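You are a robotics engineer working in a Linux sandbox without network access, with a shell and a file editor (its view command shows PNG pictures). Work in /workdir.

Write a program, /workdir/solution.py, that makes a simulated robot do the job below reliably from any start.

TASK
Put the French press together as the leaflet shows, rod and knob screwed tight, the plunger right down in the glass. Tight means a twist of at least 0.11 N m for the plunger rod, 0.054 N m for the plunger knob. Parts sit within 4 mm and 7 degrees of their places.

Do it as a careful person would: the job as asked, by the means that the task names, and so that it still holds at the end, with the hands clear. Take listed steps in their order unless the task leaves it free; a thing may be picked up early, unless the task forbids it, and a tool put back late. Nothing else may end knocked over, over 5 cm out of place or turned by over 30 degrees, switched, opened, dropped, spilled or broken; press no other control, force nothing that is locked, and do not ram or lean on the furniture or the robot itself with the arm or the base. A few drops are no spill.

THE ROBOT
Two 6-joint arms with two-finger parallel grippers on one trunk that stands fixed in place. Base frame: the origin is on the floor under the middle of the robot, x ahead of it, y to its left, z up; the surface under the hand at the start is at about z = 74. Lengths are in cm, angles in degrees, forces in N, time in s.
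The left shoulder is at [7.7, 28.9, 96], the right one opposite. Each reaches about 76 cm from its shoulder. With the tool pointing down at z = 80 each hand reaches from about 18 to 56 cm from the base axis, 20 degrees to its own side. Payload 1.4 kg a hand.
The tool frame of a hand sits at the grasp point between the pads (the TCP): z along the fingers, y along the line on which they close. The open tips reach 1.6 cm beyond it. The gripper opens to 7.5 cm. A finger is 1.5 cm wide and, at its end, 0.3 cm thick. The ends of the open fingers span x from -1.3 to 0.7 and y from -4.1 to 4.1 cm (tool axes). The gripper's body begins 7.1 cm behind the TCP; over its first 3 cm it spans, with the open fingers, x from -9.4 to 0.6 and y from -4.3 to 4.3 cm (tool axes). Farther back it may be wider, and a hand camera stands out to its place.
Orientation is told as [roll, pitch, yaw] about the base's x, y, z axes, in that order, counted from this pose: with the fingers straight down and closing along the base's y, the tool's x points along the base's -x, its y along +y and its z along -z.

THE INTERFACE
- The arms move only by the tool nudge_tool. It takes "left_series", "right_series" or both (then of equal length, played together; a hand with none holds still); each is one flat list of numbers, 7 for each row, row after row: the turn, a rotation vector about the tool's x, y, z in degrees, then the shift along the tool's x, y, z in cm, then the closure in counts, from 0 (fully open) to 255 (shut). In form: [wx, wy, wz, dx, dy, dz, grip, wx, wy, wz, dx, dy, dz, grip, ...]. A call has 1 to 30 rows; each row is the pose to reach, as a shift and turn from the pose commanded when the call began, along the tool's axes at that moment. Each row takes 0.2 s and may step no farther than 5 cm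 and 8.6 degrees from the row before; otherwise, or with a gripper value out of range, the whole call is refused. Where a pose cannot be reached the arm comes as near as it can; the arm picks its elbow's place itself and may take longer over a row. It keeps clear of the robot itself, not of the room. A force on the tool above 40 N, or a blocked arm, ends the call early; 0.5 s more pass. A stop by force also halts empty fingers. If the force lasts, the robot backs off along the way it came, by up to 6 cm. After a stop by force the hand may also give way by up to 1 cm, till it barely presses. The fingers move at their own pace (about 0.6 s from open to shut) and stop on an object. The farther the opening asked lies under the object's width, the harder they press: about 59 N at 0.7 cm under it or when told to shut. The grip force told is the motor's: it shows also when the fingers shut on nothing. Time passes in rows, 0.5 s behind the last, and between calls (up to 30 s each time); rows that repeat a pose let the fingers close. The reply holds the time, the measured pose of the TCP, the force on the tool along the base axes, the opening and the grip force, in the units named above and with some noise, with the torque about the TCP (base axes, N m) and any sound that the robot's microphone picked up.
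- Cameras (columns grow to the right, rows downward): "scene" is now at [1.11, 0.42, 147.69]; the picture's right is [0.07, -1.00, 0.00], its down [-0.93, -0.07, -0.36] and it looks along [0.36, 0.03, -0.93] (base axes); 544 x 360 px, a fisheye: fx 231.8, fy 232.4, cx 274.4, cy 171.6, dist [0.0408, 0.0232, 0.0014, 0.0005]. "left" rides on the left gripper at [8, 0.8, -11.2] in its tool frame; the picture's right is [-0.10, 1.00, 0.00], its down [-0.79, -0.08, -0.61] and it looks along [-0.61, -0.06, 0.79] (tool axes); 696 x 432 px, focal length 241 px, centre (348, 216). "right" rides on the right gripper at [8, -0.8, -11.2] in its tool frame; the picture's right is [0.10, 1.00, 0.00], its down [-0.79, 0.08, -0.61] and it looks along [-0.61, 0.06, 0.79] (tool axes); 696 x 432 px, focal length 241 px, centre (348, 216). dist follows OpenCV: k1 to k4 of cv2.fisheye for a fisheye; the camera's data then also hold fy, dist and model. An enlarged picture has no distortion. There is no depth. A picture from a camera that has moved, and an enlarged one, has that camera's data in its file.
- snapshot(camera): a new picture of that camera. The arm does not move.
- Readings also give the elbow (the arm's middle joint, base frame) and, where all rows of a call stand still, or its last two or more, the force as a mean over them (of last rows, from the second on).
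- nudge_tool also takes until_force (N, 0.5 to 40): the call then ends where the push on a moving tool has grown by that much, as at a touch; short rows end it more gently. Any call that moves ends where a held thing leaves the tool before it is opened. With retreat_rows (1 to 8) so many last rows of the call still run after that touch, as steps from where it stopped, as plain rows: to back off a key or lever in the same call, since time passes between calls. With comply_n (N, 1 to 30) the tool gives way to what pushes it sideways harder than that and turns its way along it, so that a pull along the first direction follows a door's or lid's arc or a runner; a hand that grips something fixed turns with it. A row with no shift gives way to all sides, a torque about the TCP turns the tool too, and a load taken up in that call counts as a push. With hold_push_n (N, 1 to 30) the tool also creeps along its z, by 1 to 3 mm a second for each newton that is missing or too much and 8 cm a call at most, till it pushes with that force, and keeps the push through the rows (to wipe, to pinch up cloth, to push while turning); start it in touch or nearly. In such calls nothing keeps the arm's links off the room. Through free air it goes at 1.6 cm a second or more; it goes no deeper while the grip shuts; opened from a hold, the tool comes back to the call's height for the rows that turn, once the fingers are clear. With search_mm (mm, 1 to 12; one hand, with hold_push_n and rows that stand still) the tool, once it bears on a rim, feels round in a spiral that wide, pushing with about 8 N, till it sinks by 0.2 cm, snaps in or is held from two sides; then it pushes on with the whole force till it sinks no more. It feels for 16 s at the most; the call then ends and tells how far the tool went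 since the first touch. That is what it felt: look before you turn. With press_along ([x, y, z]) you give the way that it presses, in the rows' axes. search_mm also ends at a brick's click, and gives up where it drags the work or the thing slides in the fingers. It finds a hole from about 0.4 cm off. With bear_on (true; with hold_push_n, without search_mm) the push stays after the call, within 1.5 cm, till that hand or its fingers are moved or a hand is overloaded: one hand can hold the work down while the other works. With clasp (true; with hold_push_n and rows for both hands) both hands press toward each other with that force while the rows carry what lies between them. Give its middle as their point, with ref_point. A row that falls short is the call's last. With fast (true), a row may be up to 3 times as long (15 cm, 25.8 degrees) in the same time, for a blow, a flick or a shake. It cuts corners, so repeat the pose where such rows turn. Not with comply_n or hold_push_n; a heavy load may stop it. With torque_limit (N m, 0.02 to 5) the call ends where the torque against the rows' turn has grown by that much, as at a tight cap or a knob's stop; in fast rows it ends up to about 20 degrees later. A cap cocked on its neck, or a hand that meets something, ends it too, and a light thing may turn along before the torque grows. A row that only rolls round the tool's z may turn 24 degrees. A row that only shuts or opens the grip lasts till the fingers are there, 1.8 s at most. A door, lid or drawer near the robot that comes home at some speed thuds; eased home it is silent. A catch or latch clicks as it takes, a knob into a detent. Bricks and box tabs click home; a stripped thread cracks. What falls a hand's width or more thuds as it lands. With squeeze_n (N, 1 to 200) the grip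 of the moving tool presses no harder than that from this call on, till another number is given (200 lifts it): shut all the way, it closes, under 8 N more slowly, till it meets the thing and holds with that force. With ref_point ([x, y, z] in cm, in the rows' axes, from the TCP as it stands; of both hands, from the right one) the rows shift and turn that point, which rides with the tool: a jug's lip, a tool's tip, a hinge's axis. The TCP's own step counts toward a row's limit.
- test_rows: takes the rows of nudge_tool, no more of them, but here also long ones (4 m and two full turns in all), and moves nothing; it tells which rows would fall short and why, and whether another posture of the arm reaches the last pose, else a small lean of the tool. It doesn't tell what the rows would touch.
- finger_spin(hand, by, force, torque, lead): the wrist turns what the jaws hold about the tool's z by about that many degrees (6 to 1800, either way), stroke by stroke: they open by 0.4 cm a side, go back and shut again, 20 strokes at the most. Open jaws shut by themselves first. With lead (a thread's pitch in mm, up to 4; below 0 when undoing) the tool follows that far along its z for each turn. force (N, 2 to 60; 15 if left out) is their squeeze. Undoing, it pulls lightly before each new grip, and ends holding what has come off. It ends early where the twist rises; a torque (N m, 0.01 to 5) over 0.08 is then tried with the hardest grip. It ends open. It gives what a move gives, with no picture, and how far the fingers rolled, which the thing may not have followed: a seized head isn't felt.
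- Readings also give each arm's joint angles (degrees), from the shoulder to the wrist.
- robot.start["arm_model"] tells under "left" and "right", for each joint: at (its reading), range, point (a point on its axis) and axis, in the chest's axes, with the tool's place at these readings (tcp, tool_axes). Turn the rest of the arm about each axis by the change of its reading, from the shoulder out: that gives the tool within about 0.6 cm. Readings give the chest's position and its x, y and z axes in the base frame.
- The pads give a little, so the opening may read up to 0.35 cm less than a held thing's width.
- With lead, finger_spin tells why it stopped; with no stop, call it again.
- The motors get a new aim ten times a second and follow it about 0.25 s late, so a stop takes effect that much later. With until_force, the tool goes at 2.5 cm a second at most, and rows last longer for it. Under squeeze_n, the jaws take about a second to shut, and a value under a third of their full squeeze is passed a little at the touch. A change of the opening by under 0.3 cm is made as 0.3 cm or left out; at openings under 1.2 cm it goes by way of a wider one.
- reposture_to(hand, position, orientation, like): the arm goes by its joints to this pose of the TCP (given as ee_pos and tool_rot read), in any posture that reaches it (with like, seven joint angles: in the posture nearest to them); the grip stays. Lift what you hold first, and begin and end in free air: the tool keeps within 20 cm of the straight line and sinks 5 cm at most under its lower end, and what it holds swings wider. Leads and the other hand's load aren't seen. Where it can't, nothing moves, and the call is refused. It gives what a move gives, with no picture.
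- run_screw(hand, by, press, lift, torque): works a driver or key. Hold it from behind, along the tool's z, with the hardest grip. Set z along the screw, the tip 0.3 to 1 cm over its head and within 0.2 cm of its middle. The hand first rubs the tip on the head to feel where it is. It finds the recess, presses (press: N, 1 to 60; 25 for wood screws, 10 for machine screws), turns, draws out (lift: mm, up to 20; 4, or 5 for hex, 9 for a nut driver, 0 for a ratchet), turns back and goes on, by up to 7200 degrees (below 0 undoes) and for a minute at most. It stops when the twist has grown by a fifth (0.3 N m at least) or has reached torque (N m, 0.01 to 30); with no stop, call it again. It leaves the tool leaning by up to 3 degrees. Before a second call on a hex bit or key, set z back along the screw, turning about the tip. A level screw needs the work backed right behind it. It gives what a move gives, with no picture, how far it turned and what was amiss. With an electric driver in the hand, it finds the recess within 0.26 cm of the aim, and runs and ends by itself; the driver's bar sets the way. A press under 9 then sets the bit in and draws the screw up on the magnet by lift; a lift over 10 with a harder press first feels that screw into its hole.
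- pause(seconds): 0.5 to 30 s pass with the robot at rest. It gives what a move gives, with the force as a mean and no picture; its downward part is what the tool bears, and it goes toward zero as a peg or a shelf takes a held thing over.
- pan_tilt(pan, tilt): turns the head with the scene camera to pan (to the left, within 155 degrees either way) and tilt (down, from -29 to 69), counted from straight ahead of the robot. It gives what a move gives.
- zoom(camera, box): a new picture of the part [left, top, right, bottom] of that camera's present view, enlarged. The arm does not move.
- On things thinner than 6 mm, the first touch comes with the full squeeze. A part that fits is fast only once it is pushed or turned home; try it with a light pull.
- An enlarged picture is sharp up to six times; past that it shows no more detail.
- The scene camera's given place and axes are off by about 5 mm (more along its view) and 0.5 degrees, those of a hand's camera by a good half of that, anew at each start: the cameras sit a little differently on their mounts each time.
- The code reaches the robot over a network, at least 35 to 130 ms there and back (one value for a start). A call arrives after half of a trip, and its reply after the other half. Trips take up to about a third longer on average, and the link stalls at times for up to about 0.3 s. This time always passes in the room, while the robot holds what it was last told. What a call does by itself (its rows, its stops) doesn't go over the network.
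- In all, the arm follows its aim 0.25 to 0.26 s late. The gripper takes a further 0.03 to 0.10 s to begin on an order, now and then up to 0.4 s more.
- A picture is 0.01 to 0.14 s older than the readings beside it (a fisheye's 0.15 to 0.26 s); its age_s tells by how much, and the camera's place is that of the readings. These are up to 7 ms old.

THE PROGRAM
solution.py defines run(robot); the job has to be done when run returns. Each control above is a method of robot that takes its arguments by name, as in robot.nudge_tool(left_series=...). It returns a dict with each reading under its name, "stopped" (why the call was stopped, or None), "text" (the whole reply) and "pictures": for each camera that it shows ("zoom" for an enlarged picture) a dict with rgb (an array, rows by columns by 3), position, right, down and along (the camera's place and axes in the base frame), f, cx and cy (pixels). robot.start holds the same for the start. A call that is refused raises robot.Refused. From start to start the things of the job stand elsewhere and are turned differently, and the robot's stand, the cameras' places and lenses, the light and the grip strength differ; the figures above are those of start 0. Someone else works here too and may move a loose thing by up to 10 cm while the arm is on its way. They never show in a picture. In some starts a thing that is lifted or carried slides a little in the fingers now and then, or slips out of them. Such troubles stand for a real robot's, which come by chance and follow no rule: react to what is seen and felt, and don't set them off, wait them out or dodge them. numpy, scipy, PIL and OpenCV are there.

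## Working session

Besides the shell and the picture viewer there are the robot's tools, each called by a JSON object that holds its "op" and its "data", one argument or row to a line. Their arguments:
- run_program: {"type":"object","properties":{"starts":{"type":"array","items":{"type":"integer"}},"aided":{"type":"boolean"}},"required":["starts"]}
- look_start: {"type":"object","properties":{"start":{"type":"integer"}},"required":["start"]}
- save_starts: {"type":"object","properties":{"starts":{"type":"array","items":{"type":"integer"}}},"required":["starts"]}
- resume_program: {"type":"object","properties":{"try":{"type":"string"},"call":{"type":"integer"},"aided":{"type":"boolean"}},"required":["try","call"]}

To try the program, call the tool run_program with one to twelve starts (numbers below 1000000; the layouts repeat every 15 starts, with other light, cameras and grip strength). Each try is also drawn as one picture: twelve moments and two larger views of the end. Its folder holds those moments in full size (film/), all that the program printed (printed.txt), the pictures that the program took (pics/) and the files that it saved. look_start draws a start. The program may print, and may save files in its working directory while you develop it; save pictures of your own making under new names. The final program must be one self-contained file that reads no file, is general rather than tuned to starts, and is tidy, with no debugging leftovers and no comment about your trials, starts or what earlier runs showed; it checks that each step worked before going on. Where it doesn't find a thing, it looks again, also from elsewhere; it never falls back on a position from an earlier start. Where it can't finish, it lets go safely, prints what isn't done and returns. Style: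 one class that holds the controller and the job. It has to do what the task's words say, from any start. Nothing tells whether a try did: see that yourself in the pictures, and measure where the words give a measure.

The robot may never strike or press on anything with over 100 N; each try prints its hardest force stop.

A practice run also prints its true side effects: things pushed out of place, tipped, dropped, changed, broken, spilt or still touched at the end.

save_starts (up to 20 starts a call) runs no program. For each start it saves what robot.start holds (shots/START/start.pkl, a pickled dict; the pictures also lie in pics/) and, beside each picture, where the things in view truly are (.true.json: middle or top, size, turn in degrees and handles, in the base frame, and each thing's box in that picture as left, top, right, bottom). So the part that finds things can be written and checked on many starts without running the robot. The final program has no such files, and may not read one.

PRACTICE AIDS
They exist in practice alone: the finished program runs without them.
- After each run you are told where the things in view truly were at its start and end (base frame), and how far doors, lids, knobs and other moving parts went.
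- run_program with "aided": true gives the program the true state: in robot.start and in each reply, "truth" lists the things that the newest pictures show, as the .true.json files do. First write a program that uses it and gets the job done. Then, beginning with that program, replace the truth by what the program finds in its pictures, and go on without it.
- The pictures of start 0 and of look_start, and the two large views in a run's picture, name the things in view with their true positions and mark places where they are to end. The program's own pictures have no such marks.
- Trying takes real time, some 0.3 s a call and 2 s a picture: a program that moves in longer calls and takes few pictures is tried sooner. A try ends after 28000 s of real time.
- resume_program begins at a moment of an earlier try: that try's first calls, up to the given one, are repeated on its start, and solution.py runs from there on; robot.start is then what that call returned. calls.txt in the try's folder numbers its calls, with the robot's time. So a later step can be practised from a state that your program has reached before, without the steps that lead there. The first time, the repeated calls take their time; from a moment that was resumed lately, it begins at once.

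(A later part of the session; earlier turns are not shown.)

```bash
cd /workdir; wc -l src/*; cat src/a_geo.py src/a_parts.py src/a_const.py
```

```text
    26 src/a_const.py
    22 src/a_geo.py
   182 src/a_kin.py
    55 src/a_parts.py
   166 src/a_pic.py
   383 src/b_est.py
   403 src/c_mot.py
   698 src/d_job.py
  1935 total
"""Put a French press together with two arms.

All parts are bodies of revolution. One Kalman filter holds their poses together with the
errors of the arms and cameras, and is updated by fitting the parts' edges to pictures.
Lengths are in cm and angles in degrees; poses are 4 x 4 matrices in the base frame.
"""
from types import SimpleNamespace as Record

import cv2
import numpy as np
from scipy import ndimage
from scipy.sparse.csgraph import dijkstra
from scipy.spatial.transform import Rotation

# The heights of the table, of the board on it and of the posts that carry the discs.
TABLE, BOARD, PEDESTAL = 74.0, 74.8, 76.0

# The parts. outline: (radius, height) from the foot up. rings: circles that show as edges.
# paint: a circle on the surface with its colour as log(R/G), log(B/G), log(brightness/table).
# grip: the height of the fingertips, how far along the tool its axis lies, and its width there.
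# wall: how far from its axis it is gripped. foot: the height at which it is looked for.
# recess: the hollow under its bore. weight: in N.
PARTS = {
    'cross plate': dict(
        outline=[(2.89, 0), (2.89, .75), (2.84, .8), (.3, .8), (.3, 3.47), (.17, 3.6)],
        rings=[(2.89, 0), (2.89, .75), (2.6, .8), (.75, .8), (.17, 3.6)],
        paint=(2.75, .8), colour=(.08, -.15, .27), grip=(1.5, .6, .6), foot=TABLE),
    'silver mesh': dict(
        outline=[(2.89, 0), (2.89, .35), (2.84, .4)],
        rings=[(2.89, .05), (2.89, .35), (2.6, .4), (.65, .35), (.35, .4)],
        paint=(1.7, .3), colour=(.11, -.13, .38), grip=(-.35, 1.05, 5.8), foot=PEDESTAL),
    'red spacer': dict(
        outline=[(2.89, 0), (2.89, .35), (2.84, .4)],
        rings=[(2.89, .05), (2.89, .35), (2.4, .4), (.7, .4), (.35, .4)],
        paint=(2.65, .4), colour=(1.11, -.23, -.25), grip=(-.35, 1.05, 5.8), foot=PEDESTAL),
    'gold mesh': dict(
        outline=[(2.89, 0), (2.89, .35), (2.84, .4)],
        rings=[(2.89, .05), (2.89, .35), (2.6, .4), (.65, .35), (.35, .4)],
        paint=(1.7, .3), colour=(.28, -.72, .14), grip=(-.35, 1.05, 5.8), foot=PEDESTAL),
    'spiral plate': dict(
        outline=[(2.89, 0), (2.89, .55), (2.84, .6)],
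        rings=[(2.89, .05), (2.89, .55), (2.3, .6), (1.05, .6), (.35, .6)],
        paint=(2.6, .6), colour=(.11, -.12, -.12), grip=(-.3, 1, 5.8), foot=PEDESTAL),
    'plunger rod': dict(
        outline=[(.8, 0), (.8, 2.15), (.3, 2.5), (.3, 16.57), (.17, 16.7)],
        rings=[(.8, 0), (.8, 1.4), (.8, 2.15), (.17, 16.7)],
        paint=(.55, 2.3), colour=(.14, -.18, .18), grip=(12.8, 0, .6), foot=BOARD),
    'splash guard': dict(
        outline=[(2.9, 0), (2.9, 1.2), (3.29, 1.2), (3.29, 1.45), (.8, 1.5), (.8, 2.35), (.75, 2.4)],
        rings=[(3.29, 1.45), (.8, 1.5), (.8, 2.35), (.34, 2.4)],
        paint=(2.3, 1.5), colour=(.11, -.1, -.56), grip=(1.7, 1.2, 1.6), foot=TABLE, recess=1.2),
    'copper lid': dict(
        outline=[(3.24, 0), (3.24, .6), (2.4, 1.5), (1.1, 1.8), (1.1, 2.65), (1.05, 2.7)],
        rings=[(3.24, 0), (3.24, .6), (1.1, 1.8), (1.1, 2.65), (.34, 2.7)],
        paint=(2.3, 1.5), colour=(.57, -.56, -.16), grip=(1.95, 1.2, 2.2), foot=TABLE, recess=1.1),
    'guide bush': dict(
        outline=[(.78, 0), (.78, .85), (.73, .9)],
        rings=[(.78, 0), (.78, .85), (.34, .9)],
        paint=(.56, .9), colour=(.08, -.13, .77), grip=(.15, 1.15, 1.56), foot=TABLE),
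    'plunger knob': dict(
        outline=[(.85, 0), (.85, 1.4), (1.33, 1.6), (1.33, 2.4), (1.2, 2.65), (.5, 3)],
        rings=[(.85, 0), (1.33, 1.6), (1.33, 2.4)],
        paint=(.8, 2.8), colour=(.11, -.1, -.65), grip=(.9, .5, 2.66), foot=TABLE),
    'glass beaker': dict(
        outline=[(3.25, 0), (3.25, 12.2)],
        rings=[(3.25, 12.2), (3.05, 12.2), (3.2, .2)],
        paint=(1.5, .3), colour=(.01, -.18, 0), grip=(9.1, .8, 6.5), foot=TABLE, weight=1.2),
    'press frame': dict(
        outline=[(3.55, 0), (3.55, 1.9), (0, 1.9), (0, 7.4), (3.55, 7.4), (3.55, 8.8)],
        rings=[(3.55, 0), (3.55, 1.9), (3.55, 7.4), (3.55, 8.8), (3.35, 8.8)],
        paint=(3.45, 8.8), colour=(.49, -.45, -.13), grip=(7.4, .9, .3), wall=3.45, foot=TABLE, weight=1.2),
}
SOCKET_GRIP = (.5, 1, 1.6)  # the grip on the socket at the rod's foot
HANDLE = np.array([(5, 0, 8), (6.3, 0, 8), (7.5, 0, 7.6), (8, 0, 6.5), (8, 0, 5), (8, 0, 3.5), (7.5, 0, 2.2)])
FLOOR = .4  # the thickness of the floors of the glass and the frame
ON_RIM = (11, 1.45, 2.7)  # the seats of the guard on the glass, the lid on the guard and the bush on the lid
PITCH = .1

# Seeing. A part's score in a picture is the share of its outline that lies on edges.
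SEEN, CLEAR_SIGHT = .4, .55
COLOUR_WEIGHT = np.array([1.6, 1.6, .8])
STEEP = .65  # sine of the slope of view from which on glass bends what lies behind it too much
WORKSPACE = np.array([(18, -56), (80, 38)])  # corners of the area that is searched
FAR, LEFT, PER_CM = 100, 50, 10  # the overhead picture: x of its top, y of its left edge, pixels per cm
DRIFT = np.array([.05, .06, .06, .1, .1, .1])  # how much the joints' errors change over a move
CALIBRATION_VIEWS = [((30, 12, 98), -10, 0), ((28, 20, 99), -55, 0), ((30, 0, 98), 25, 15)]  # place, heading, lean
SEARCH_VIEWS = [((28, 22), 0, 0), ((28, 0), -30, 0), ((45, 12), 0, 20), ((45, 0), -50, 20), ((32, 38), 0, 10)]

# Moving.
PARKED = {'left': ([22, 29, 98], 0), 'right': ([18, -49, 98], -60)}  # place and heading
DECK = (16.3, 86.3)  # x of the front and z of the top of the robot's own deck
TRUNK = (0, 0, 110, 8, 40, 0)  # a cylinder: middle, radius, half height, rounding
LONGEST_ROW = 2.7
BEST_RATING, NO_WAY = 4.3, -np.inf  # the range of the merit of a hold

# Gripping and fitting. Leans are those of the fingers from straight down, the most wanted first.
LEANS, TOP_LEANS, SIDE_LEANS = (0, 8, 16, 24, 32, 40, 48), (32, 24, 40, 48, 56, 64), (72, 66, 78)
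TOPPLED_LEANS = (72, 64, 80, -55)  # for a part that lies on its side, counted from its axis
SPINS = np.arange(0, 360, 7.5)
PLUNGER_DIP, GLASS_DIP = 13, 8  # how far these are tilted to enter the glass and the frame
SEARCH = [[(0, 0)], [(0, 0), (.2, 0), (-.2, 0)], [(0, .2), (0, -.2), (.38, 0), (-.38, 0)],
          [(.22, .28), (-.22, .28), (-.22, -.28), (.22, -.28)]]  # rounds of offsets at which a peg is tried
ATTEMPTS = 5
```

```bash
cd /workdir; cat src/a_kin.py src/a_pic.py
```

```text
# The arms: link lengths, joint ranges and how far each joint trails its command.
UPPER_ARM, FOREARM, WRIST = 26.4, np.array([24.5, 0, 6.0]), 7.4
WRIST_TO_TCP = np.array([4.4, 0, 16.63])
JOINT_MIN = np.array([-148, -88, 2, -88, 2, -118.])
JOINT_MAX = np.array([173, 118, 175, 88, 178, 118.])
FRICTION_LAG = np.array([.23, .7, .4, .22, .33, .28])
SOFTNESS = np.degrees(1 / np.array([80, 80, 80, 10, 10, 10]))
BACKLASH = np.array([.15, .06, .01, .02, .04, .05])
TOOL_DOWN = np.diag([-1., 1, -1, 1])
OPEN = 7.5

# One finger in the tool frame, y counted from its pad: straight edges and corners of its hull.
FINGER_EDGES = np.array([[(-1.79, 0, 0), (-3.45, 0, -2.6)], [(.7, .23, 1.2), (.8, .45, -.5)],
                         [(.8, .53, -1.2), (.8, 1.65, -3.9)]])
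FINGER_HULL = np.array([(-.5, 0, 1.6), (.5, 0, 1.6), (.5, .25, 1.6), (.8, .5, -1), (1.1, 2.5, -5.8),
                        (1.6, 2.6, -7.1), (1.6, 0, -7.1), (-7, 0, -7.1), (-7, 1.5, -7.1)])


class Trouble(Exception):
    """A step did not go as planned."""


def unit(v):
    return v / (np.linalg.norm(v, axis=-1, keepdims=True) + 1e-12)


def shift(v):
    v = np.asarray(v, float)
    T = np.broadcast_to(np.eye(4), v.shape[:-1] + (4, 4)).copy()
    T[..., :3, 3] = v
    return T


def turn(axis, degrees):
    a = np.radians(degrees)
    T = shift(np.zeros(np.shape(a) + (3,)))
    i, j = (axis + 1) % 3, (axis + 2) % 3
    T[..., i, i] = T[..., j, j] = np.cos(a)
    T[..., j, i], T[..., i, j] = np.sin(a), -np.sin(a)
    return T


def motion(v):
    """The pose for a rotation vector and a shift, six numbers in a row."""
    v = np.asarray(v, float)
    T = shift(v[..., 3:])
    R = Rotation.from_rotvec(v[..., :3].reshape(-1, 3), degrees=True).as_matrix()
    T[..., :3, :3] = R.reshape(v.shape[:-1] + (3, 3))
    return T


def screw(T):
    """The inverse of motion()."""
    w = Rotation.from_matrix(T[..., :3, :3].reshape(-1, 3, 3)).as_rotvec(degrees=True)
    return np.concatenate([w.reshape(T.shape[:-2] + (3,)), T[..., :3, 3]], -1)


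def inverse(T):
    return np.linalg.inv(T)


def carry(T, points):
    """Points (n x 3) seen from outside the frame or frames T."""
    return points @ np.swapaxes(T[..., :3, :3], -1, -2) + T[..., None, :3, 3]


def tool_pose(position, heading, lean=0):
    """The fingers point down, leaning ahead along the heading, and close on a level line."""
    return shift(position) @ turn(2, heading) @ turn(1, -np.asarray(lean)) @ TOOL_DOWN


def shoulder(side):
    return np.array([6, 30 * side, 96.])


def forward(side, q):
    """The tool's pose at the joint angles q, and points along the arm."""
    T = shift(shoulder(side)) @ turn(2, -side * q[..., 0]) @ shift([2, 0, 0])
    joints = [T]
    for axis, angle, link in ((1, q[..., 1], [0, 0, UPPER_ARM]), (1, q[..., 2] - 90, FOREARM),
                              (1, q[..., 3] - 90, [0, 0, -WRIST])):
        joints.append(joints[-1] @ turn(axis, angle) @ shift(link))
    joints.append(joints[-1] @ shift([4.5, 0, 0]))
    tool = joints[3] @ turn(0, side * (q[..., 4] - 90)) @ turn(2, side * q[..., 5]) @ TOOL_DOWN
    return tool @ shift(WRIST_TO_TCP), np.stack([T[..., :3, 3] for T in joints], -2)


def backward(side, T):
    """The joint angles for tool poses; nan where the arm is too short."""
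    wrist = T[..., :3, 3] - T[..., :3, :3] @ WRIST_TO_TCP - shoulder(side)
    azimuth = np.degrees(np.arctan2(wrist[..., 1], wrist[..., 0]))
    R = turn(2, -azimuth) @ T @ TOOL_DOWN
    pitch = np.arctan2(R[..., 0, 2], R[..., 2, 2])
    R = turn(1, -np.degrees(pitch)) @ R
    out = np.hypot(wrist[..., 0], wrist[..., 1]) + WRIST * np.sin(pitch) - 2
    up = wrist[..., 2] + WRIST * np.cos(pitch)
    fore = np.linalg.norm(FOREARM)
    cosine = (out ** 2 + up ** 2 - UPPER_ARM ** 2 - fore ** 2) / (2 * UPPER_ARM * fore)
    bend = np.arccos(np.where(abs(cosine) < .985, cosine, np.nan))
    upper = np.arctan2(out, up) - np.arctan2(fore * np.sin(bend), UPPER_ARM + fore * np.cos(bend))
    elbow = bend - np.arctan2(FOREARM[0], FOREARM[2])
    q = np.stack([-side * np.radians(azimuth), upper, elbow, pitch - upper - elbow,
                  side * np.arctan2(-R[..., 1, 2], R[..., 2, 2]),
                  side * np.arctan2(-R[..., 0, 1], R[..., 0, 0])], -1)
    return np.degrees(q) + [0, 0, 90, 90, 90, 0]


def gravity_torque(side, q):
    """Roughly what each joint bears of the arm's weight, in N m."""
    tool, joints = forward(side, q[..., None, :] + np.vstack([np.zeros(6), .01 * np.eye(6)]))
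    energy = joints[..., 2] @ [.6, 1.1, .9, 0, .4] + .9 * (tool @ [-4, 0, -9, 1])[..., 2]
    return .0981 * (energy[..., :1] - energy[..., 1:]) / np.radians(.01)


def strain(side, q):
    """How far the commands must lead the joints for each newton that the tool presses down with."""
    heights = forward(side, q[..., None, :] + np.vstack([np.zeros(6), .01 * np.eye(6)]))[0][..., 2, 3]
    return SOFTNESS * (heights[..., :1] - heights[..., 1:]) / 100 / np.radians(.01)


def hand_balls(side, opening):
    """Balls (x, y, z, radius) in the tool frame that fill the fingers, gripper and camera."""
    balls = []
    for z, back, front, r in ((1.35, -.2, .15, .25), (.7, -.8, .2, .3), (-.2, -1.5, .2, .4),
                              (-1.4, -2.2, .1, .55), (-2.8, -3, 0, .75), (-4.3, -4.3, -.2, 1),
                              (-6.1, -8.2, -.4, 1.3)):
        for x in np.linspace(back, front, int((front - back) / (1.8 * r)) + 2):
            balls += [(x, s * (opening / 2 + r - .05), z, r) for s in (-1, 1)]
    balls += [(x, y, -8.7, 1.8) for x in np.linspace(-7.9, -.8, 4) for y in np.linspace(-3.4, 3.4, 4)]
    balls += [(-4.4, 0, -12, 3.3), (-4.4, 0, -16, 3.5), (8.6, .85 * side, -12.1, 2.1)]
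    return np.array(balls + [(x, .6 * side, -12.2, 1) for x in np.arange(0, 7, 1.5)])


def link_balls(side, q):
    """Centres and radii of balls that fill the arm's links."""
    joints = forward(side, q)[1]
    along = [.3, .55, .8, 1, 1.2, 1.4, 1.6, 1.8, 2, 3, 4]
    blend = np.array([np.interp(along, range(5), row) for row in np.eye(5)]).T
    return blend @ joints, np.array([5, 5, 5, 5, 5.5, 5, 4.5, 4.5, 4.5, 4, 4])


def body_gap(side, q, opening):
    """How far the hand is, by its joint readings, from where the robot bars it: deck and shoulder."""
    balls = hand_balls(side, opening)
    x, y, z = carry(forward(side, q)[0], balls[:, :3]).transpose(2, 0, 1)
    deck = np.hypot(np.maximum(x - DECK[0], 0), np.maximum(z - DECK[1], 0))
    column = np.hypot(np.maximum(np.hypot(x - 6, y - 30 * side) - 5.5, 0), np.maximum(z - 100, 0))
    return (np.minimum(deck, column) - balls[:, 3]).min(1)


def between(start, end, fractions):
    """Poses on the straight way from one pose to another."""
    k = np.asarray(fractions)[:, None]
    T = start @ motion(k * screw(inverse(start) @ end) * [1, 1, 1, 0, 0, 0])
    T[:, :3, 3] = start[:3, 3] + k * (end[:3, 3] - start[:3, 3])
    return T


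def distance(start, end):
    """The length of a move, with 3 degrees counting as 1 cm."""
    move = screw(inverse(start) @ end)
    return np.maximum(np.linalg.norm(move[..., :3], axis=-1) / 3, np.linalg.norm(move[..., 3:], axis=-1))


def apart(a, b):
    """The level distance between points."""
    return np.linalg.norm((a - b)[..., :2], axis=-1)


def lifted(T, height):
    return shift([0, 0, height]) @ T


def swing(source, target):
    """The least turn that takes one direction to another."""
    axis = np.cross(source, target)
    return motion(np.r_[unit(axis) * np.degrees(np.arctan2(np.linalg.norm(axis), np.dot(source, target))), 0, 0, 0])


def heading_of(T):
    return np.degrees(np.arctan2(-T[..., 0, 1], T[..., 1, 1]))


def project(pic, points):
    """Pixels and depths of points given in the camera's frame."""
    depth = points[..., 2]
    return points[..., :2] / np.maximum(depth, .5)[..., None] * pic.f + pic.centre, depth


def hidden(part, points, eye, margin):
    """Which points the part covers from the eye, all in the part's frame."""
    rising = np.nonzero(np.diff(part.outline[:, 1]) > 1e-6)[0]
    (r0, z0), (r1, z1) = part.outline[rising].T, part.outline[rising + 1].T
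    ray = unit(eye - points)
    height, rise = points[:, 2:], np.where(abs(ray[:, 2:]) < 1e-4, 1e-4, ray[:, 2:])
    run = np.linalg.norm(ray[:, :2], axis=1, keepdims=True) + 1e-6
    ends = (z0 - height) / rise, (z1 - height) / rise
    enter, leave = np.maximum(np.minimum(*ends), .04), np.maximum(*ends)
    nearest = -(points[:, :2] * ray[:, :2]).sum(1, keepdims=True) / run ** 2
    miss = np.maximum((points[:, :2] ** 2).sum(1, keepdims=True) - (nearest * run) ** 2, 0)
    slope = (r1 - r0) / (z1 - z0)
    skew = np.clip(slope * rise / run, -.9999, .9999)
    t = np.clip(nearest + skew * np.sqrt(miss / (1 - skew ** 2)) / run, enter, np.maximum(leave, enter))
    gap = np.sqrt(miss + ((t - nearest) * run) ** 2) - r0 - slope * (height + t * rise - z0)
    return ((leave > enter) & (gap < margin)).any(1)


def contour(part, eye, spacing):
    """Points and tangents on the part's rings and silhouette as seen from the eye."""
    if part.lines is not None:
        k = np.linspace(0, 1, 12)[:, None]
        start, span = part.lines[:, :1], part.lines[:, 1:] - part.lines[:, :1]
        return (start + k * span).reshape(-1, 3), np.repeat(unit(span[:, 0]), len(k), 0)
    facing, distance = np.arctan2(eye[1], eye[0]), np.hypot(eye[0], eye[1]) + 1e-6
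    points, tangents = [], []
    for r, z in part.rings:
        n = int(np.clip(2 * np.pi * r / spacing, 12, 70))
        a = facing + (np.arange(n) + .5) * 2 * np.pi / n
        points.append(np.c_[r * np.cos(a), r * np.sin(a), np.full(n, z)])
        tangents.append(np.c_[-np.sin(a), np.cos(a), np.zeros(n)])
    for (r0, z0), (r1, z1) in zip(part.outline, part.outline[1:]):
        if z1 - z0 < .1 or r0 == 0:
            continue
        cosine = (r0 + (r1 - r0) * (eye[2] - z0) / (z1 - z0)) / distance
        n = int(min((z1 - z0) * distance / np.linalg.norm(eye) / spacing, 40))
        if abs(cosine) < .97 and n > 0:
            for a in facing + np.arccos(cosine) * np.array([-1, 1]):
                low, high = (np.array([r * np.cos(a), r * np.sin(a), z]) for r, z in ((r0, z0), (r1, z1)))
                points.append(low + (np.arange(n)[:, None] + .5) / n * (high - low))
                tangents.append(np.tile(unit(high - low), (n, 1)))
    points, tangents = np.vstack(points), np.vstack(tangents)
    seen = ~hidden(part, points, eye, -.012) | part.clear
    return points[seen], tangents[seen]


def outline_points(pic, part, T, step):
    """The contour of a part at the pose T in the camera's frame, about every step pixels."""
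    return contour(part, inverse(T)[:3, 3], step * max((T @ [0, 0, part.height / 2, 1])[2], 4) / pic.f)


def edge_points(pic, part, T, blockers, step, masked=True):
    """The visible edge points of a part at the pose T in the camera's frame.

    blockers are (part, pose) pairs that may stand in the way; glass does where a steep view is bent by it.
    """
    local, tangents = outline_points(pic, part, T, step)
    points = carry(T, local)
    uv, depth = project(pic, points)
    seen = (depth > 2) & (uv > 3).all(1) & (uv < np.array(pic.mask.shape[::-1]) - 4).all(1)
    if part.lines is None:
        if masked:
            seen[seen] = pic.mask[uv[seen, 1].astype(int), uv[seen, 0].astype(int)] == 0
        for other, pose in blockers:
            back = inverse(pose)
            if other is not part and seen.any() and (not other.clear or unit(back[:3, 3])[2] > STEEP):
                seen[seen] = ~hidden(other, carry(back, points[seen]), back[:3, 3], .03)
    plane = np.cross(tangents[seen] @ T[:3, :3].T, points[seen])
    plane /= np.linalg.norm(plane[:, :2], axis=1, keepdims=True) + 1e-9
    return Record(local=local[seen], uv=uv[seen], normal=plane[:, :2], plane=plane, depth=depth[seen])


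def edge_peaks(pic, edge, reach):
    """Offsets (pixels) along each point's normal, and how clearly an edge lies at each."""
    blur = .8 if reach <= 4 else 1.2 if reach <= 8 else 2.
    if blur not in pic.cache:
        image = cv2.GaussianBlur(pic.image, (0, 0), blur)
        grain = np.linalg.norm(image[::3, 2::3] - image[::3, :-2:3], axis=2) / 2
        pic.cache[blur] = image, 2.5 * np.percentile(grain[grain > 0], 35) + 1.5 / blur
    image, faint = pic.cache[blur]
    step = max(.5, reach / 12)
    offsets = np.arange(-reach - 2 * step, reach + 2.01 * step, step)
    across = offsets[None, :, None] * edge.normal[:, None]
    along = edge.normal[:, ::-1] * [1, -1] * 1.2 * blur
    profile = sum(cv2.remap(image, ((edge.uv + k * along)[:, None] + across).astype(np.float32), None,
                            cv2.INTER_CUBIC, borderMode=cv2.BORDER_REPLICATE) for k in range(-2, 3)) / 5
    slope = np.linalg.norm(profile[:, 2:] - profile[:, :-2], axis=2) / (2 * step)
    a, b, c = slope[:, :-2], slope[:, 1:-1], slope[:, 2:]
    place = offsets[2:-2] + step * np.clip(.5 * (a - c) / np.minimum(a - 2 * b + c, -1e-6), -.5, .5)
    clarity = b ** 2 / (b ** 2 + faint ** 2) * (.75 + .25 * b / (b + 4 * faint))
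    return place, np.where((b >= a) & (b > c), clarity, 0) ** 2


def edge_match(pic, uv, normal, shrink):
    """How well sets of pixels lie on edges with the given normals, give or take shrink pixels."""
    if ('match', shrink) not in pic.cache:
        image = cv2.GaussianBlur(pic.image, (0, 0), .5 * shrink + .3)[::shrink, ::shrink]
        gx, gy = cv2.Sobel(image, cv2.CV_32F, 1, 0) / 8, cv2.Sobel(image, cv2.CV_32F, 0, 1) / 8
        xx, xy, yy = (gx * gx).sum(2), (gx * gy).sum(2), (gy * gy).sum(2)
        power = xx + yy + 1e-6
        faint = 2.5 * np.sqrt(np.percentile(power, 50)) + 1.5
        ridge, maps = power / cv2.dilate(power, np.ones((3, 3))), []
        for a in np.arange(8) * np.pi / 8:
            g = (np.cos(a) ** 2 * xx + np.sin(2 * a) * xy + np.sin(a) ** 2 * yy).astype(np.float32)
            response = cv2.dilate((g / power) ** 4 * g / (g + faint ** 2) * ridge, np.ones((3, 3)))
            response -= .6 * cv2.blur(response, (15, 15))
            response[[0, -1]] = response[:, [0, -1]] = 0
            maps.append(response)
        pic.cache['match', shrink] = np.array(maps)
    maps = pic.cache['match', shrink]
    way = np.round(np.arctan2(normal[:, 1], normal[:, 0]) * 8 / np.pi).astype(int) % 8
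    u, v = (np.clip(uv[..., i] / shrink + .5, 0, maps.shape[2 - i] - 1).astype(int) for i in (0, 1))
    return maps[way, v, u].mean(-1)


def tint(pic, uv=None):
    """log(R/G), log(B/G) and the log of the brightness over the picture's median, at pixels."""
    if 'tint' not in pic.cache:
        red, green, blue = np.log(cv2.GaussianBlur(pic.rgb.astype(np.float32), (0, 0), 1) + 6).transpose(2, 0, 1)
        light = (red + green + blue) / 3
        pic.cache['tint'] = np.dstack([red - green, blue - green, light - np.median(light[pic.mask == 0])])
    image = pic.cache['tint']
    if uv is None:
        return image
    u, v = (np.clip(uv[..., i] + .5, 0, image.shape[1 - i] - 1).astype(int) for i in (0, 1))
    return image[v, u]


def circle(radius, height, n=12):
    a = np.arange(n) * 2 * np.pi / n
    return np.c_[radius * np.cos(a), radius * np.sin(a), np.full(n, height)]


def grid(*axes):
    return np.stack(np.meshgrid(*axes, indexing='ij'), -1).reshape(-1, len(axes))


def best_apart(places, scores, gap, count):
    """The places with the highest scores, no two of them nearer than the gap."""
    best = []
    while len(best) < count and scores.max(initial=NO_WAY) > NO_WAY:
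        best.append(places[scores.argmax()])
        scores = np.where(np.linalg.norm(places - best[-1], axis=1) < gap, NO_WAY, scores)
    return best


def camera_pose(data):
    T = shift(data['position'])
    T[:3, :3] = Rotation.from_matrix(np.array([data['right'], data['down'], data['along']]).T).as_matrix()
    return T


def fisheye_pixel(data, point):
    x, y, z = carry(inverse(camera_pose(data)), np.array([point], float))[0]
    off = np.hypot(x, y) + 1e-9
    angle = np.arctan2(off, z)
    angle *= 1 + sum(k * angle ** (2 * i + 2) for i, k in enumerate(data['dist']))
    return np.array([data['cx'] + data['f'] * angle * x / off, data['cy'] + data['fy'] * angle * y / off])
```

```bash
cd /workdir; cat src/b_est.py
```

```text
class FrenchPress:
    """The controller and the job."""

    def __init__(self, robot):
        self.robot = robot
        self.troubles = Trouble, robot.Refused, ValueError
        self.x, self.P = np.zeros(0), np.zeros((0, 0))
        self.scene = self.add_node('scene', None, np.eye(4), [.5, .5, .5, .4, .4, .7])
        self.left, self.right = self.arms = [self.add_arm('left', 1), self.add_arm('right', -1)]
        self.parts = {name: self.add_part(name, **data) for name, data in PARTS.items()}
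        (self.cross, self.silver, self.red, self.gold, self.spiral, self.rod, self.guard, self.lid,
         self.bush, self.knob, self.glass, self.frame) = self.parts.values()
        self.random = np.random.default_rng(0)
        self.room = self.view = None
        self.handle = 0

    # ---- The state: every camera and part is a node that hangs on an arm, a part or the room.

    def allot(self, mean, sigma):
        n = len(self.x)
        self.x = np.r_[self.x, mean]
        self.P = np.pad(self.P, (0, len(sigma)))
        self.P[n:, n:] = np.diag(np.square(sigma))
        return slice(n, len(self.x))

    def add_node(self, name, parent, rest, sigma):
        return Record(name=name, parent=parent, rest=rest, pivot=0, slot=self.allot(np.zeros(len(sigma)), sigma))

    def add_part(self, name, outline, rings, recess=0, wall=0, weight=.2, **data):
        part = self.add_node(name, None, np.eye(4), np.zeros(6))
        vars(part).update(data, outline=np.array(outline, float), rings=rings, recess=recess, wall=wall,
                          weight=weight, height=outline[-1][1], radius=max(outline)[0],
                          clear=name == 'glass beaker', lines=None, found=False, sure=False, fell_from=None)
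        return part

    def add_arm(self, name, side):
        """An arm's errors: joint zeros, sag under gravity, and the seat of its shoulder."""
        arm = Record(name=name, side=side, held=None, closure=0, command=None, way_back=None,
                     slack=np.zeros(6), way=np.zeros(6), bias=np.zeros(6), lead=np.zeros(6))
        arm.zeros = self.allot([0, .3, .2, 0, 0, 0], [.3, .5, .6, 4.5, 3.5, 5])
        arm.sag = self.allot([0, .055, 0, .3, .6, 0], [0, .02, .05, .3, .5, 0])
        arm.seat = self.allot([0, -1.15, 0, 0, 0, -.3], [.2, .35, .3, .4, .3, .3])
        coupling = np.eye(len(self.x))
        coupling[arm.seat.start + 3, arm.zeros.start + 3] = .38
        self.P = coupling @ self.P @ coupling.T
        self.read_joints(arm, self.robot.start)
        arm.view = self.robot.start['pictures'][name]
        mount = inverse(forward(side, arm.q)[0]) @ camera_pose(arm.view)
        arm.camera = self.add_node(name, arm, mount, [.25, .25, .25, .18, .18, .35])
        arm.fingers = self.add_node('fingers', arm, np.eye(4), np.zeros(6))
        edges = FINGER_EDGES + [0, OPEN / 2, 0]
        vars(arm.fingers).update(lines=np.vstack([edges, edges * [1, -1, 1]]), height=0)
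        return arm

    def read_joints(self, arm, reply):
        """Take the joint readings, refined by the finer reading of the tool's position."""
        q = np.array(reply[arm.name + '_joint angles'])[[0, 1, 3, 4, 5, 6]]
        places = forward(arm.side, q + np.vstack([np.zeros(6), .01 * np.eye(6)]))[0][:, :3, 3]
        rate = 100 * (places[1:] - places[0])
        arm.q = q + rate @ np.linalg.solve(rate.T @ rate + .25 * np.eye(3), reply[arm.name + '_ee_pos'] - places[0])
        arm.opening = reply[arm.name + '_grip_width']
        arm.force = np.array(reply[arm.name + '_contact_force'])
        arm.torque = np.array(reply[arm.name + '_wrist_torque'])

    def other(self, arm):
        return self.left if arm is self.right else self.right

    def seat_error(self, arm, x):
        origin = shift(shoulder(arm.side))
        return origin @ motion(x[..., arm.seat]) @ inverse(origin)

    def joint_error(self, arm, q, x):
        return x[..., arm.zeros] + x[..., arm.sag] * gravity_torque(arm.side, q)

    def pose(self, node, x=None):
        """Where a tool, camera or part truly is, for the present state or for the states x."""
        x = self.x if x is None else x
        if node is None:
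            return np.eye(4)
        if node is self.left or node is self.right:
            q = node.q + node.slack + self.joint_error(node, node.q, x)
            return self.seat_error(node, x) @ forward(node.side, q)[0]
        return self.pose(node.parent, x) @ node.rest @ motion(x[..., node.slot]) @ shift([0, 0, -node.pivot])

    def place(self, node):
        return self.pose(node)[:3, 3]

    def hang(self, part, parent, T, sigma, pivot=0):
        """From now on the part goes with the parent; T is its pose relative to it."""
        part.parent, part.rest, part.pivot = parent, T @ shift([0, 0, pivot]), pivot
        part.found = part.sure = True
        if parent is not None:
            part.fell_from = None
        self.x[part.slot] = self.P[part.slot] = self.P[:, part.slot] = 0
        self.doubt(part.slot, sigma)

    def stand(self, part, position, sigma):
        self.hang(part, None, shift(position), [0, 0, 0, sigma, sigma, .01])

    def lose(self, part):
        """The part has fallen off what it went with."""
        part.fell_from = self.place(part)
        part.parent, part.found, part.sure = None, False, False

    def toppled(self, part):
        return self.pose(part)[2, 2] < .7

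    def doubt(self, slot, sigma):
        self.P[slot, slot] += np.diag(np.square(sigma))

    def root(self, part):
        while part.parent is not None and part.parent.name in PARTS:
            part = part.parent
        return part

    def group(self, part):
        """The part and all that rides on it."""
        riders = [other for other in self.parts.values() if other.parent is part]
        return [part] + [member for rider in riders for member in self.group(rider)]

    def known(self):
        return [part for part in self.parts.values() if self.root(part).found]

    def standing(self):
        return [part for part in self.known() if self.root(part).parent is None]

    def state_axes(self):
        """The state's independent errors, one standard deviation in each row."""
        variances, vectors = np.linalg.eigh(self.P)
        keep = variances > 1e-11
        return (vectors[:, keep] * np.sqrt(variances[keep])).T

    # ---- Pictures

    def picture(self, camera, data, swing=np.eye(4)):
        """Wrap a pinhole picture and mask what the arms cover in it."""
        rgb = data['rgb']
        pic = Record(camera=camera, swing=swing, rgb=rgb, image=16 * np.sqrt(rgb.astype(np.float32) + 4),
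                     f=data['f'], centre=np.array([data['cx'], data['cy']]) - .5, cache={},
                     mask=(rgb.max(2) == 0).astype(np.uint8))
        pic.mask = cv2.dilate(cv2.erode(pic.mask, np.ones((7, 7))), np.ones((15, 15)))
        eye = self.eye(pic)
        for arm in self.arms:
            tool = eye @ self.pose(arm)
            margin = .1 if camera is arm.camera else .3
            finger = (FINGER_HULL[:, None] + margin * grid(*[[-1, 1]] * 3)).reshape(-1, 3) + [0, arm.opening / 2, 0]
            rack = grid([-1, 1.9], [-3.7, 3.7], [-6.4, -11])
            for corners in finger, finger * [1, -1, 1], rack:
                uv, depth = project(pic, carry(tool, corners))
                if depth.min() > 1:
                    cv2.fillConvexPoly(pic.mask, cv2.convexHull(uv.astype(np.int32)), 1)
            if camera is not arm.camera:
                centres, radii = self.balls(arm, arm.q[None], self.pose(arm)[None], arm.opening)
                uv, depth = project(pic, carry(eye, centres[0]))
                for (u, v), z, r in zip(uv, depth, radii):
                    if z > 2 * r > 1.9:
                        cv2.circle(pic.mask, (int(u), int(v)), int(1.15 * pic.f * (r + .3) / z), 1, -1)
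        return pic

    def balls(self, arm, q, tools, opening):
        hand = hand_balls(arm.side, opening)
        centres, radii = link_balls(arm.side, q)
        return np.concatenate([carry(tools, hand[:, :3]), centres], 1), np.r_[hand[:, 3], radii]

    def eye(self, pic, x=None):
        """Takes base coordinates to those of the picture's camera."""
        return inverse(self.pose(pic.camera, x) @ pic.swing)

    def edges(self, pic, parts, x=None, step=5):
        eye = self.eye(pic, x)
        blockers = [(part, eye @ self.pose(part, x)) for part in self.known()]
        return [edge_points(pic, part, eye @ self.pose(part, x), blockers, step) for part in parts]

    def sweep(self, pic, parts):
        """The state, within its three most telling errors, that lays the parts best on edges."""
        edges = self.edges(pic, parts, step=8)
        normal = np.vstack([edge.normal for edge in edges])
        if len(normal) < 8:
            return self.x
        some = slice(None, None, len(normal) // 250 + 1)

        def pixels(x):
            eye = self.eye(pic, x)
            points = [carry(eye @ self.pose(part, x), edge.local) for part, edge in zip(parts, edges)]
            return project(pic, np.concatenate(points, -2)[..., some, :])[0]

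        axes = self.state_axes()
        moves = (pixels(self.x + .01 * axes) - pixels(self.x)).reshape(len(axes), -1) / .01
        mix, sigma, _ = np.linalg.svd(moves / np.sqrt(moves.shape[1] / 2), full_matrices=False)
        sigma = sigma[:3] + 1e-6
        ways = mix[:, :3].T @ axes / sigma[:, None]
        best, span = np.zeros(3), 3 * sigma
        while span.max() > 4:
            step = max(span.max() / 10, 1.5)
            trials = best + step * grid(*[np.arange(-k, k + 1) for k in np.round(span / step)])
            score = edge_match(pic, pixels(self.x + trials @ ways), normal[some], int(.7 * step + .5))
            best = trials[np.argmax(score * (1 - .015 * ((trials / sigma) ** 2).sum(1)))]
            span = np.minimum(span, 2 * step)
        return self.x + best @ ways

    def fit(self, pic, parts, guess):
        """An iterated Kalman update on the parts' edges: state, covariance and each part's score.

        The score is the share of a part's visible outline that was met; nan if too little shows.
        """
        axes = self.state_axes()
        n = len(axes)
        z = np.linalg.lstsq(axes.T, guess - self.x, rcond=None)[0]
        fine = max(1, pic.f / 700) if pic.camera is not self.scene else 1
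        for reach in fine * np.array([6, 4, 2.5]):
            x = self.x + (z + np.vstack([np.zeros(n), .001 * np.eye(n)])) @ axes
            eye, rows = self.eye(pic, x), []
            for i, (part, edge) in enumerate(zip(parts, self.edges(pic, parts, x[0]))):
                if len(edge.uv) >= 10:
                    T = eye @ self.pose(part, x)
                    lever = (edge.plane * (pic.f / edge.depth)[:, None])[:, :, None] * np.pad(
                        edge.local, ((0, 0), (0, 1)), constant_values=1)[:, None]
                    rate = lever.reshape(-1, 12) @ (T[1:, :3] - T[0, :3]).reshape(n, 12).T / .001
                    noise = np.hypot(.5, .015 * pic.f / edge.depth)
                    rows.append((rate, *edge_peaks(pic, edge, reach), noise, np.full(len(noise), i)))
            if not rows:
                return self.x, self.P, np.full(len(parts), np.nan)
            offsets = np.vstack([row[1] for row in rows])
            rate, clarity, noise, owner = (np.concatenate([row[i] for row in rows]) for i in (0, 2, 3, 4))
            share = np.minimum(1, 25 / np.bincount(owner)[owner])
            step = np.zeros(n)
            for width in reach * np.array([.6, .6, .5, .5, .4, .4, .33, .33]):
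                pull = clarity * np.exp(-.5 * ((offsets - (rate @ step)[:, None]) / width) ** 2)
                total = pull.sum(1)
                weight = share * total / (total + .25) / np.maximum(noise, .6 * width) ** 2
                information = rate.T @ (rate * weight[:, None]) + np.eye(n)
                step = np.linalg.solve(information, rate.T @ (weight * (pull * offsets).sum(1) / (total + 1e-9)) - z)
            z = z + step
        hit = np.sqrt(clarity * np.exp(-((offsets - (rate @ step)[:, None]) / (2.4 * noise[:, None])) ** 2)).max(1)
        scores = np.array([hit[owner == i].mean() if i in owner else np.nan for i in range(len(parts))])
        return self.x + z @ axes, axes.T @ np.linalg.solve(information, axes), scores

    def estimate(self, pic, parts, doubts=(), guess=None):
        """State, covariance and scores after a picture, given more doubt about some slots of the state."""
        prior = self.P.copy()
        for slot, sigma in doubts:
            self.doubt(slot, sigma)
        x, P, scores = self.fit(pic, parts, self.sweep(pic, parts) if guess is None else guess)
        good = [part for part, score in zip(parts, scores) if score > SEEN]
        if good and (scores <= SEEN).any():
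            x, P, _ = self.fit(pic, good, x)
        self.P = prior
        return Record(x=x, P=(P + P.T) / 2, scores=scores)

    def adopt(self, estimate):
        if (estimate.scores > SEEN + .1).any():
            self.x, self.P = estimate.x, estimate.P

    def second_opinions(self, pic, parts, plain, moved):
        """Estimates for what may have happened unnoticed: an arm is off, a load has slid, a part was pushed."""
        roots = {self.root(part).name for part in parts}
        for arm in self.arms:
            laden = arm.held is not None and arm.held.name in roots
            if laden or pic.camera is arm.camera:
                yield self.estimate(pic, parts, [(arm.zeros, 8 * DRIFT)])
            if laden:
                slide = .3 * (arm.gripped.height - arm.gripped.grip[0])
                yield self.estimate(pic, parts, [(arm.held.slot, [1.5, 4, 0, .25, .05, slide])])
        if moved is not None and self.share_in_view(pic, self.group(self.root(moved))) > .25:
            push, prior = (self.root(moved).slot, [0, 0, 0, .6, .6, 0]), (self.x, self.P)
            self.x, self.P = plain.x, plain.P.copy()
            self.doubt(*push)
            guess = self.sweep(pic, self.group(self.root(moved)))
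            self.x, self.P = prior
            yield self.estimate(pic, parts, [push], guess)

    def share_in_view(self, pic, parts):
        """The most that the picture can show of the outline of any of the parts."""
        eye = self.eye(pic)
        wholes = [len(outline_points(pic, part, eye @ self.pose(part), 5)[0]) for part in parts]
        return max(len(edge.uv) / max(whole, 1) for edge, whole in zip(self.edges(pic, parts), wholes))

    def observe(self, pic, parts, moved=None):
        """Update the state from those parts that show where expected; returns all their scores.

        A second opinion is taken up if the parts fit clearly better with it.
        """
        plain = best = self.estimate(pic, parts)
        margin = .05
        for other in self.second_opinions(pic, parts, plain, moved):
            gains = np.maximum(other.scores, SEEN) - np.maximum(plain.scores, SEEN)
            gain = np.nansum(gains) / np.sqrt(np.isfinite(gains).sum() + 1e-9)
            if gain > margin:
                best, margin = other, gain
        self.adopt(best)
        return dict(zip((part.name for part in parts), best.scores))

    def colour_miss(self, pic, part, T):
        """How far the colour on the part, at poses T in the camera's frame, is from its own."""
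        colour = np.median(tint(pic, project(pic, carry(T, circle(*part.paint)))[0]), -2)
        return np.linalg.norm((colour - part.colour) * COLOUR_WEIGHT, axis=-1)

    def open_to_view(self, pic, part, spots):
        """Which spots have room for the part and are not behind the things that stand about."""
        good = np.ones(len(spots), bool)
        for other in self.standing():
            if self.root(other) is not part:
                least = other.radius + part.radius if part.fell_from is None else min(other.radius, part.radius, 2)
                good &= apart(spots, self.place(other)) > least
        if self.room is not None:
            sight = spots + np.array([0, 4, 8, 12])[:, None, None] * unit(self.place(pic.camera) - spots)
            cells = np.moveaxis(sight + [0, 60, 2 - TABLE], -1, 0)
            good &= ndimage.map_coordinates(self.room.gaps, cells, order=0, mode='nearest').min(0) > 0
        return good

    def search_poses(self, part):
        """A coarse grid of poses for the part: upright, and near where it fell also propped up or toppled."""
        middles = grid(*[np.arange(low + 4, high, 8) for low, high in WORKSPACE.T], [part.foot])
        if part.fell_from is None:
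            return shift(middles)
        middles[:, 2], group = BOARD, self.group(part)
        ways = [*turn(2, np.arange(0, 360, 60)) @ turn(1, 14)]
        if part.clear or min(member.radius for member in group) < 2:
            step = min(20, 85 / max(member.height for member in group))
            ways += [*lifted(turn(2, np.arange(0, 360, step)) @ turn(1, 90), part.radius + TABLE - BOARD)]
        near = middles[apart(middles, part.fell_from) < 13]
        return [*shift(middles), *(shift(middle) @ way for middle in near for way in ways)]

    def unlikely(self, part, spots):
        """A handicap for matches that are far from where the part fell."""
        return 0 if part.fell_from is None else np.clip(.01 * apart(spots, part.fell_from) - .08, 0, .15)

    def candidates(self, pic, part, face):
        """The few poses, as six numbers, at which the edges of a part and the colour of its face match best."""
        eye, group = self.eye(pic), self.group(part)
        poses, scores = [np.zeros((0, 6))], []
        for pose in self.search_poses(part):
            self.hang(part, None, pose, np.zeros(6))
            members = [(member, eye @ self.pose(member)) for member in group]
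            edges = [edge_points(pic, member, T, members, 7, False) for member, T in members]
            points = np.vstack([carry(self.pose(member), edge.local) for member, edge in zip(group, edges)])
            steps = grid(np.arange(-4, 4, .3), np.arange(-4, 4, .3), [0])
            steps = steps[self.open_to_view(pic, part, pose[:3, 3] + steps)]
            if len(points) >= 10 and len(steps):
                some, T = slice(None, None, len(points) // 60 + 1), eye @ shift(steps)
                shrink = int(np.clip(.25 * pic.f / carry(eye, points)[:, 2].mean() + .5, 1, 6))
                normal = np.vstack([edge.normal for edge in edges])
                score = edge_match(pic, project(pic, carry(T, points[some]))[0], normal[some], shrink)
                score -= .25 * np.minimum(self.colour_miss(pic, face, T @ self.pose(face)), 1)
                poses.append(screw(pose) + np.pad(steps, ((0, 0), (3, 0))))
                scores.extend(score - self.unlikely(part, pose[:3, 3] + steps))
        return best_apart(np.vstack(poses), np.array(scores), 2, 5 if part.fell_from is None else 15)

    def find(self, pic, part):
        """Search the table for a loose part with its riders, and take it into the state."""
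        group, best, fallen = self.group(part), Record(merit=0), part.fell_from is not None
        face = [member for member in group if member is part or member.radius > 2][-1]
        sigma = [6, 6, 0, 1.5, 1.5, 1] if fallen else [0, 0, 0, 1.5, 1.5, .01]
        for pose in map(motion, self.candidates(pic, part, face)):
            self.hang(part, None, pose, sigma)
            x, P, fits = self.fit(pic, group, self.x)
            score = min(fits[[member is face for member in group]][0], np.nanmean(np.r_[fits, SEEN]) + .05)
            merit = score - .4 * self.colour_miss(pic, face, self.eye(pic, x) @ self.pose(face, x))
            merit -= self.unlikely(part, pose[:3, 3])
            if merit > best.merit:
                best = Record(merit=merit, pose=pose, x=x, P=P)
        if best.merit > SEEN:
            self.hang(part, None, best.pose, sigma)
            self.x, self.P = best.x, best.P
        part.found = best.merit > SEEN
        part.sure = best.merit > CLEAR_SIGHT and pic.camera is self.scene and not fallen

    def overhead(self, tiles):
        """Join enlarged scene pictures into one that looks straight down on the table."""
        given = self.scene.rest = camera_pose(tiles[0])
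        cells = grid(FAR - np.arange(88 * PER_CM) / PER_CM, LEFT - np.arange(108 * PER_CM) / PER_CM, [TABLE])
        points = carry(inverse(given), cells).reshape(88 * PER_CM, -1, 3)
        total, weights = 0, 1e-9
        for tile in tiles:
            uv = np.float32(points[..., :2] / points[..., 2:] * tile['f'] + [tile['cx'] - .5, tile['cy'] - .5])
            weight = np.minimum(uv, np.array(tile['rgb'].shape[1::-1]) - 1 - uv).min(-1, keepdims=True).clip(0) ** 4
            total, weights = total + weight * cv2.remap(tile['rgb'], uv, None, cv2.INTER_CUBIC), weights + weight
        position = given[:3, 3]
        view = dict(rgb=np.round(total / weights).astype(np.uint8), f=PER_CM * (position[2] - TABLE),
                    cx=PER_CM * (LEFT - position[1]) + .5, cy=PER_CM * (FAR - position[0]) + .5)
        return self.picture(self.scene, view, inverse(given) @ shift(position) @ turn(2, 90) @ TOOL_DOWN)
```

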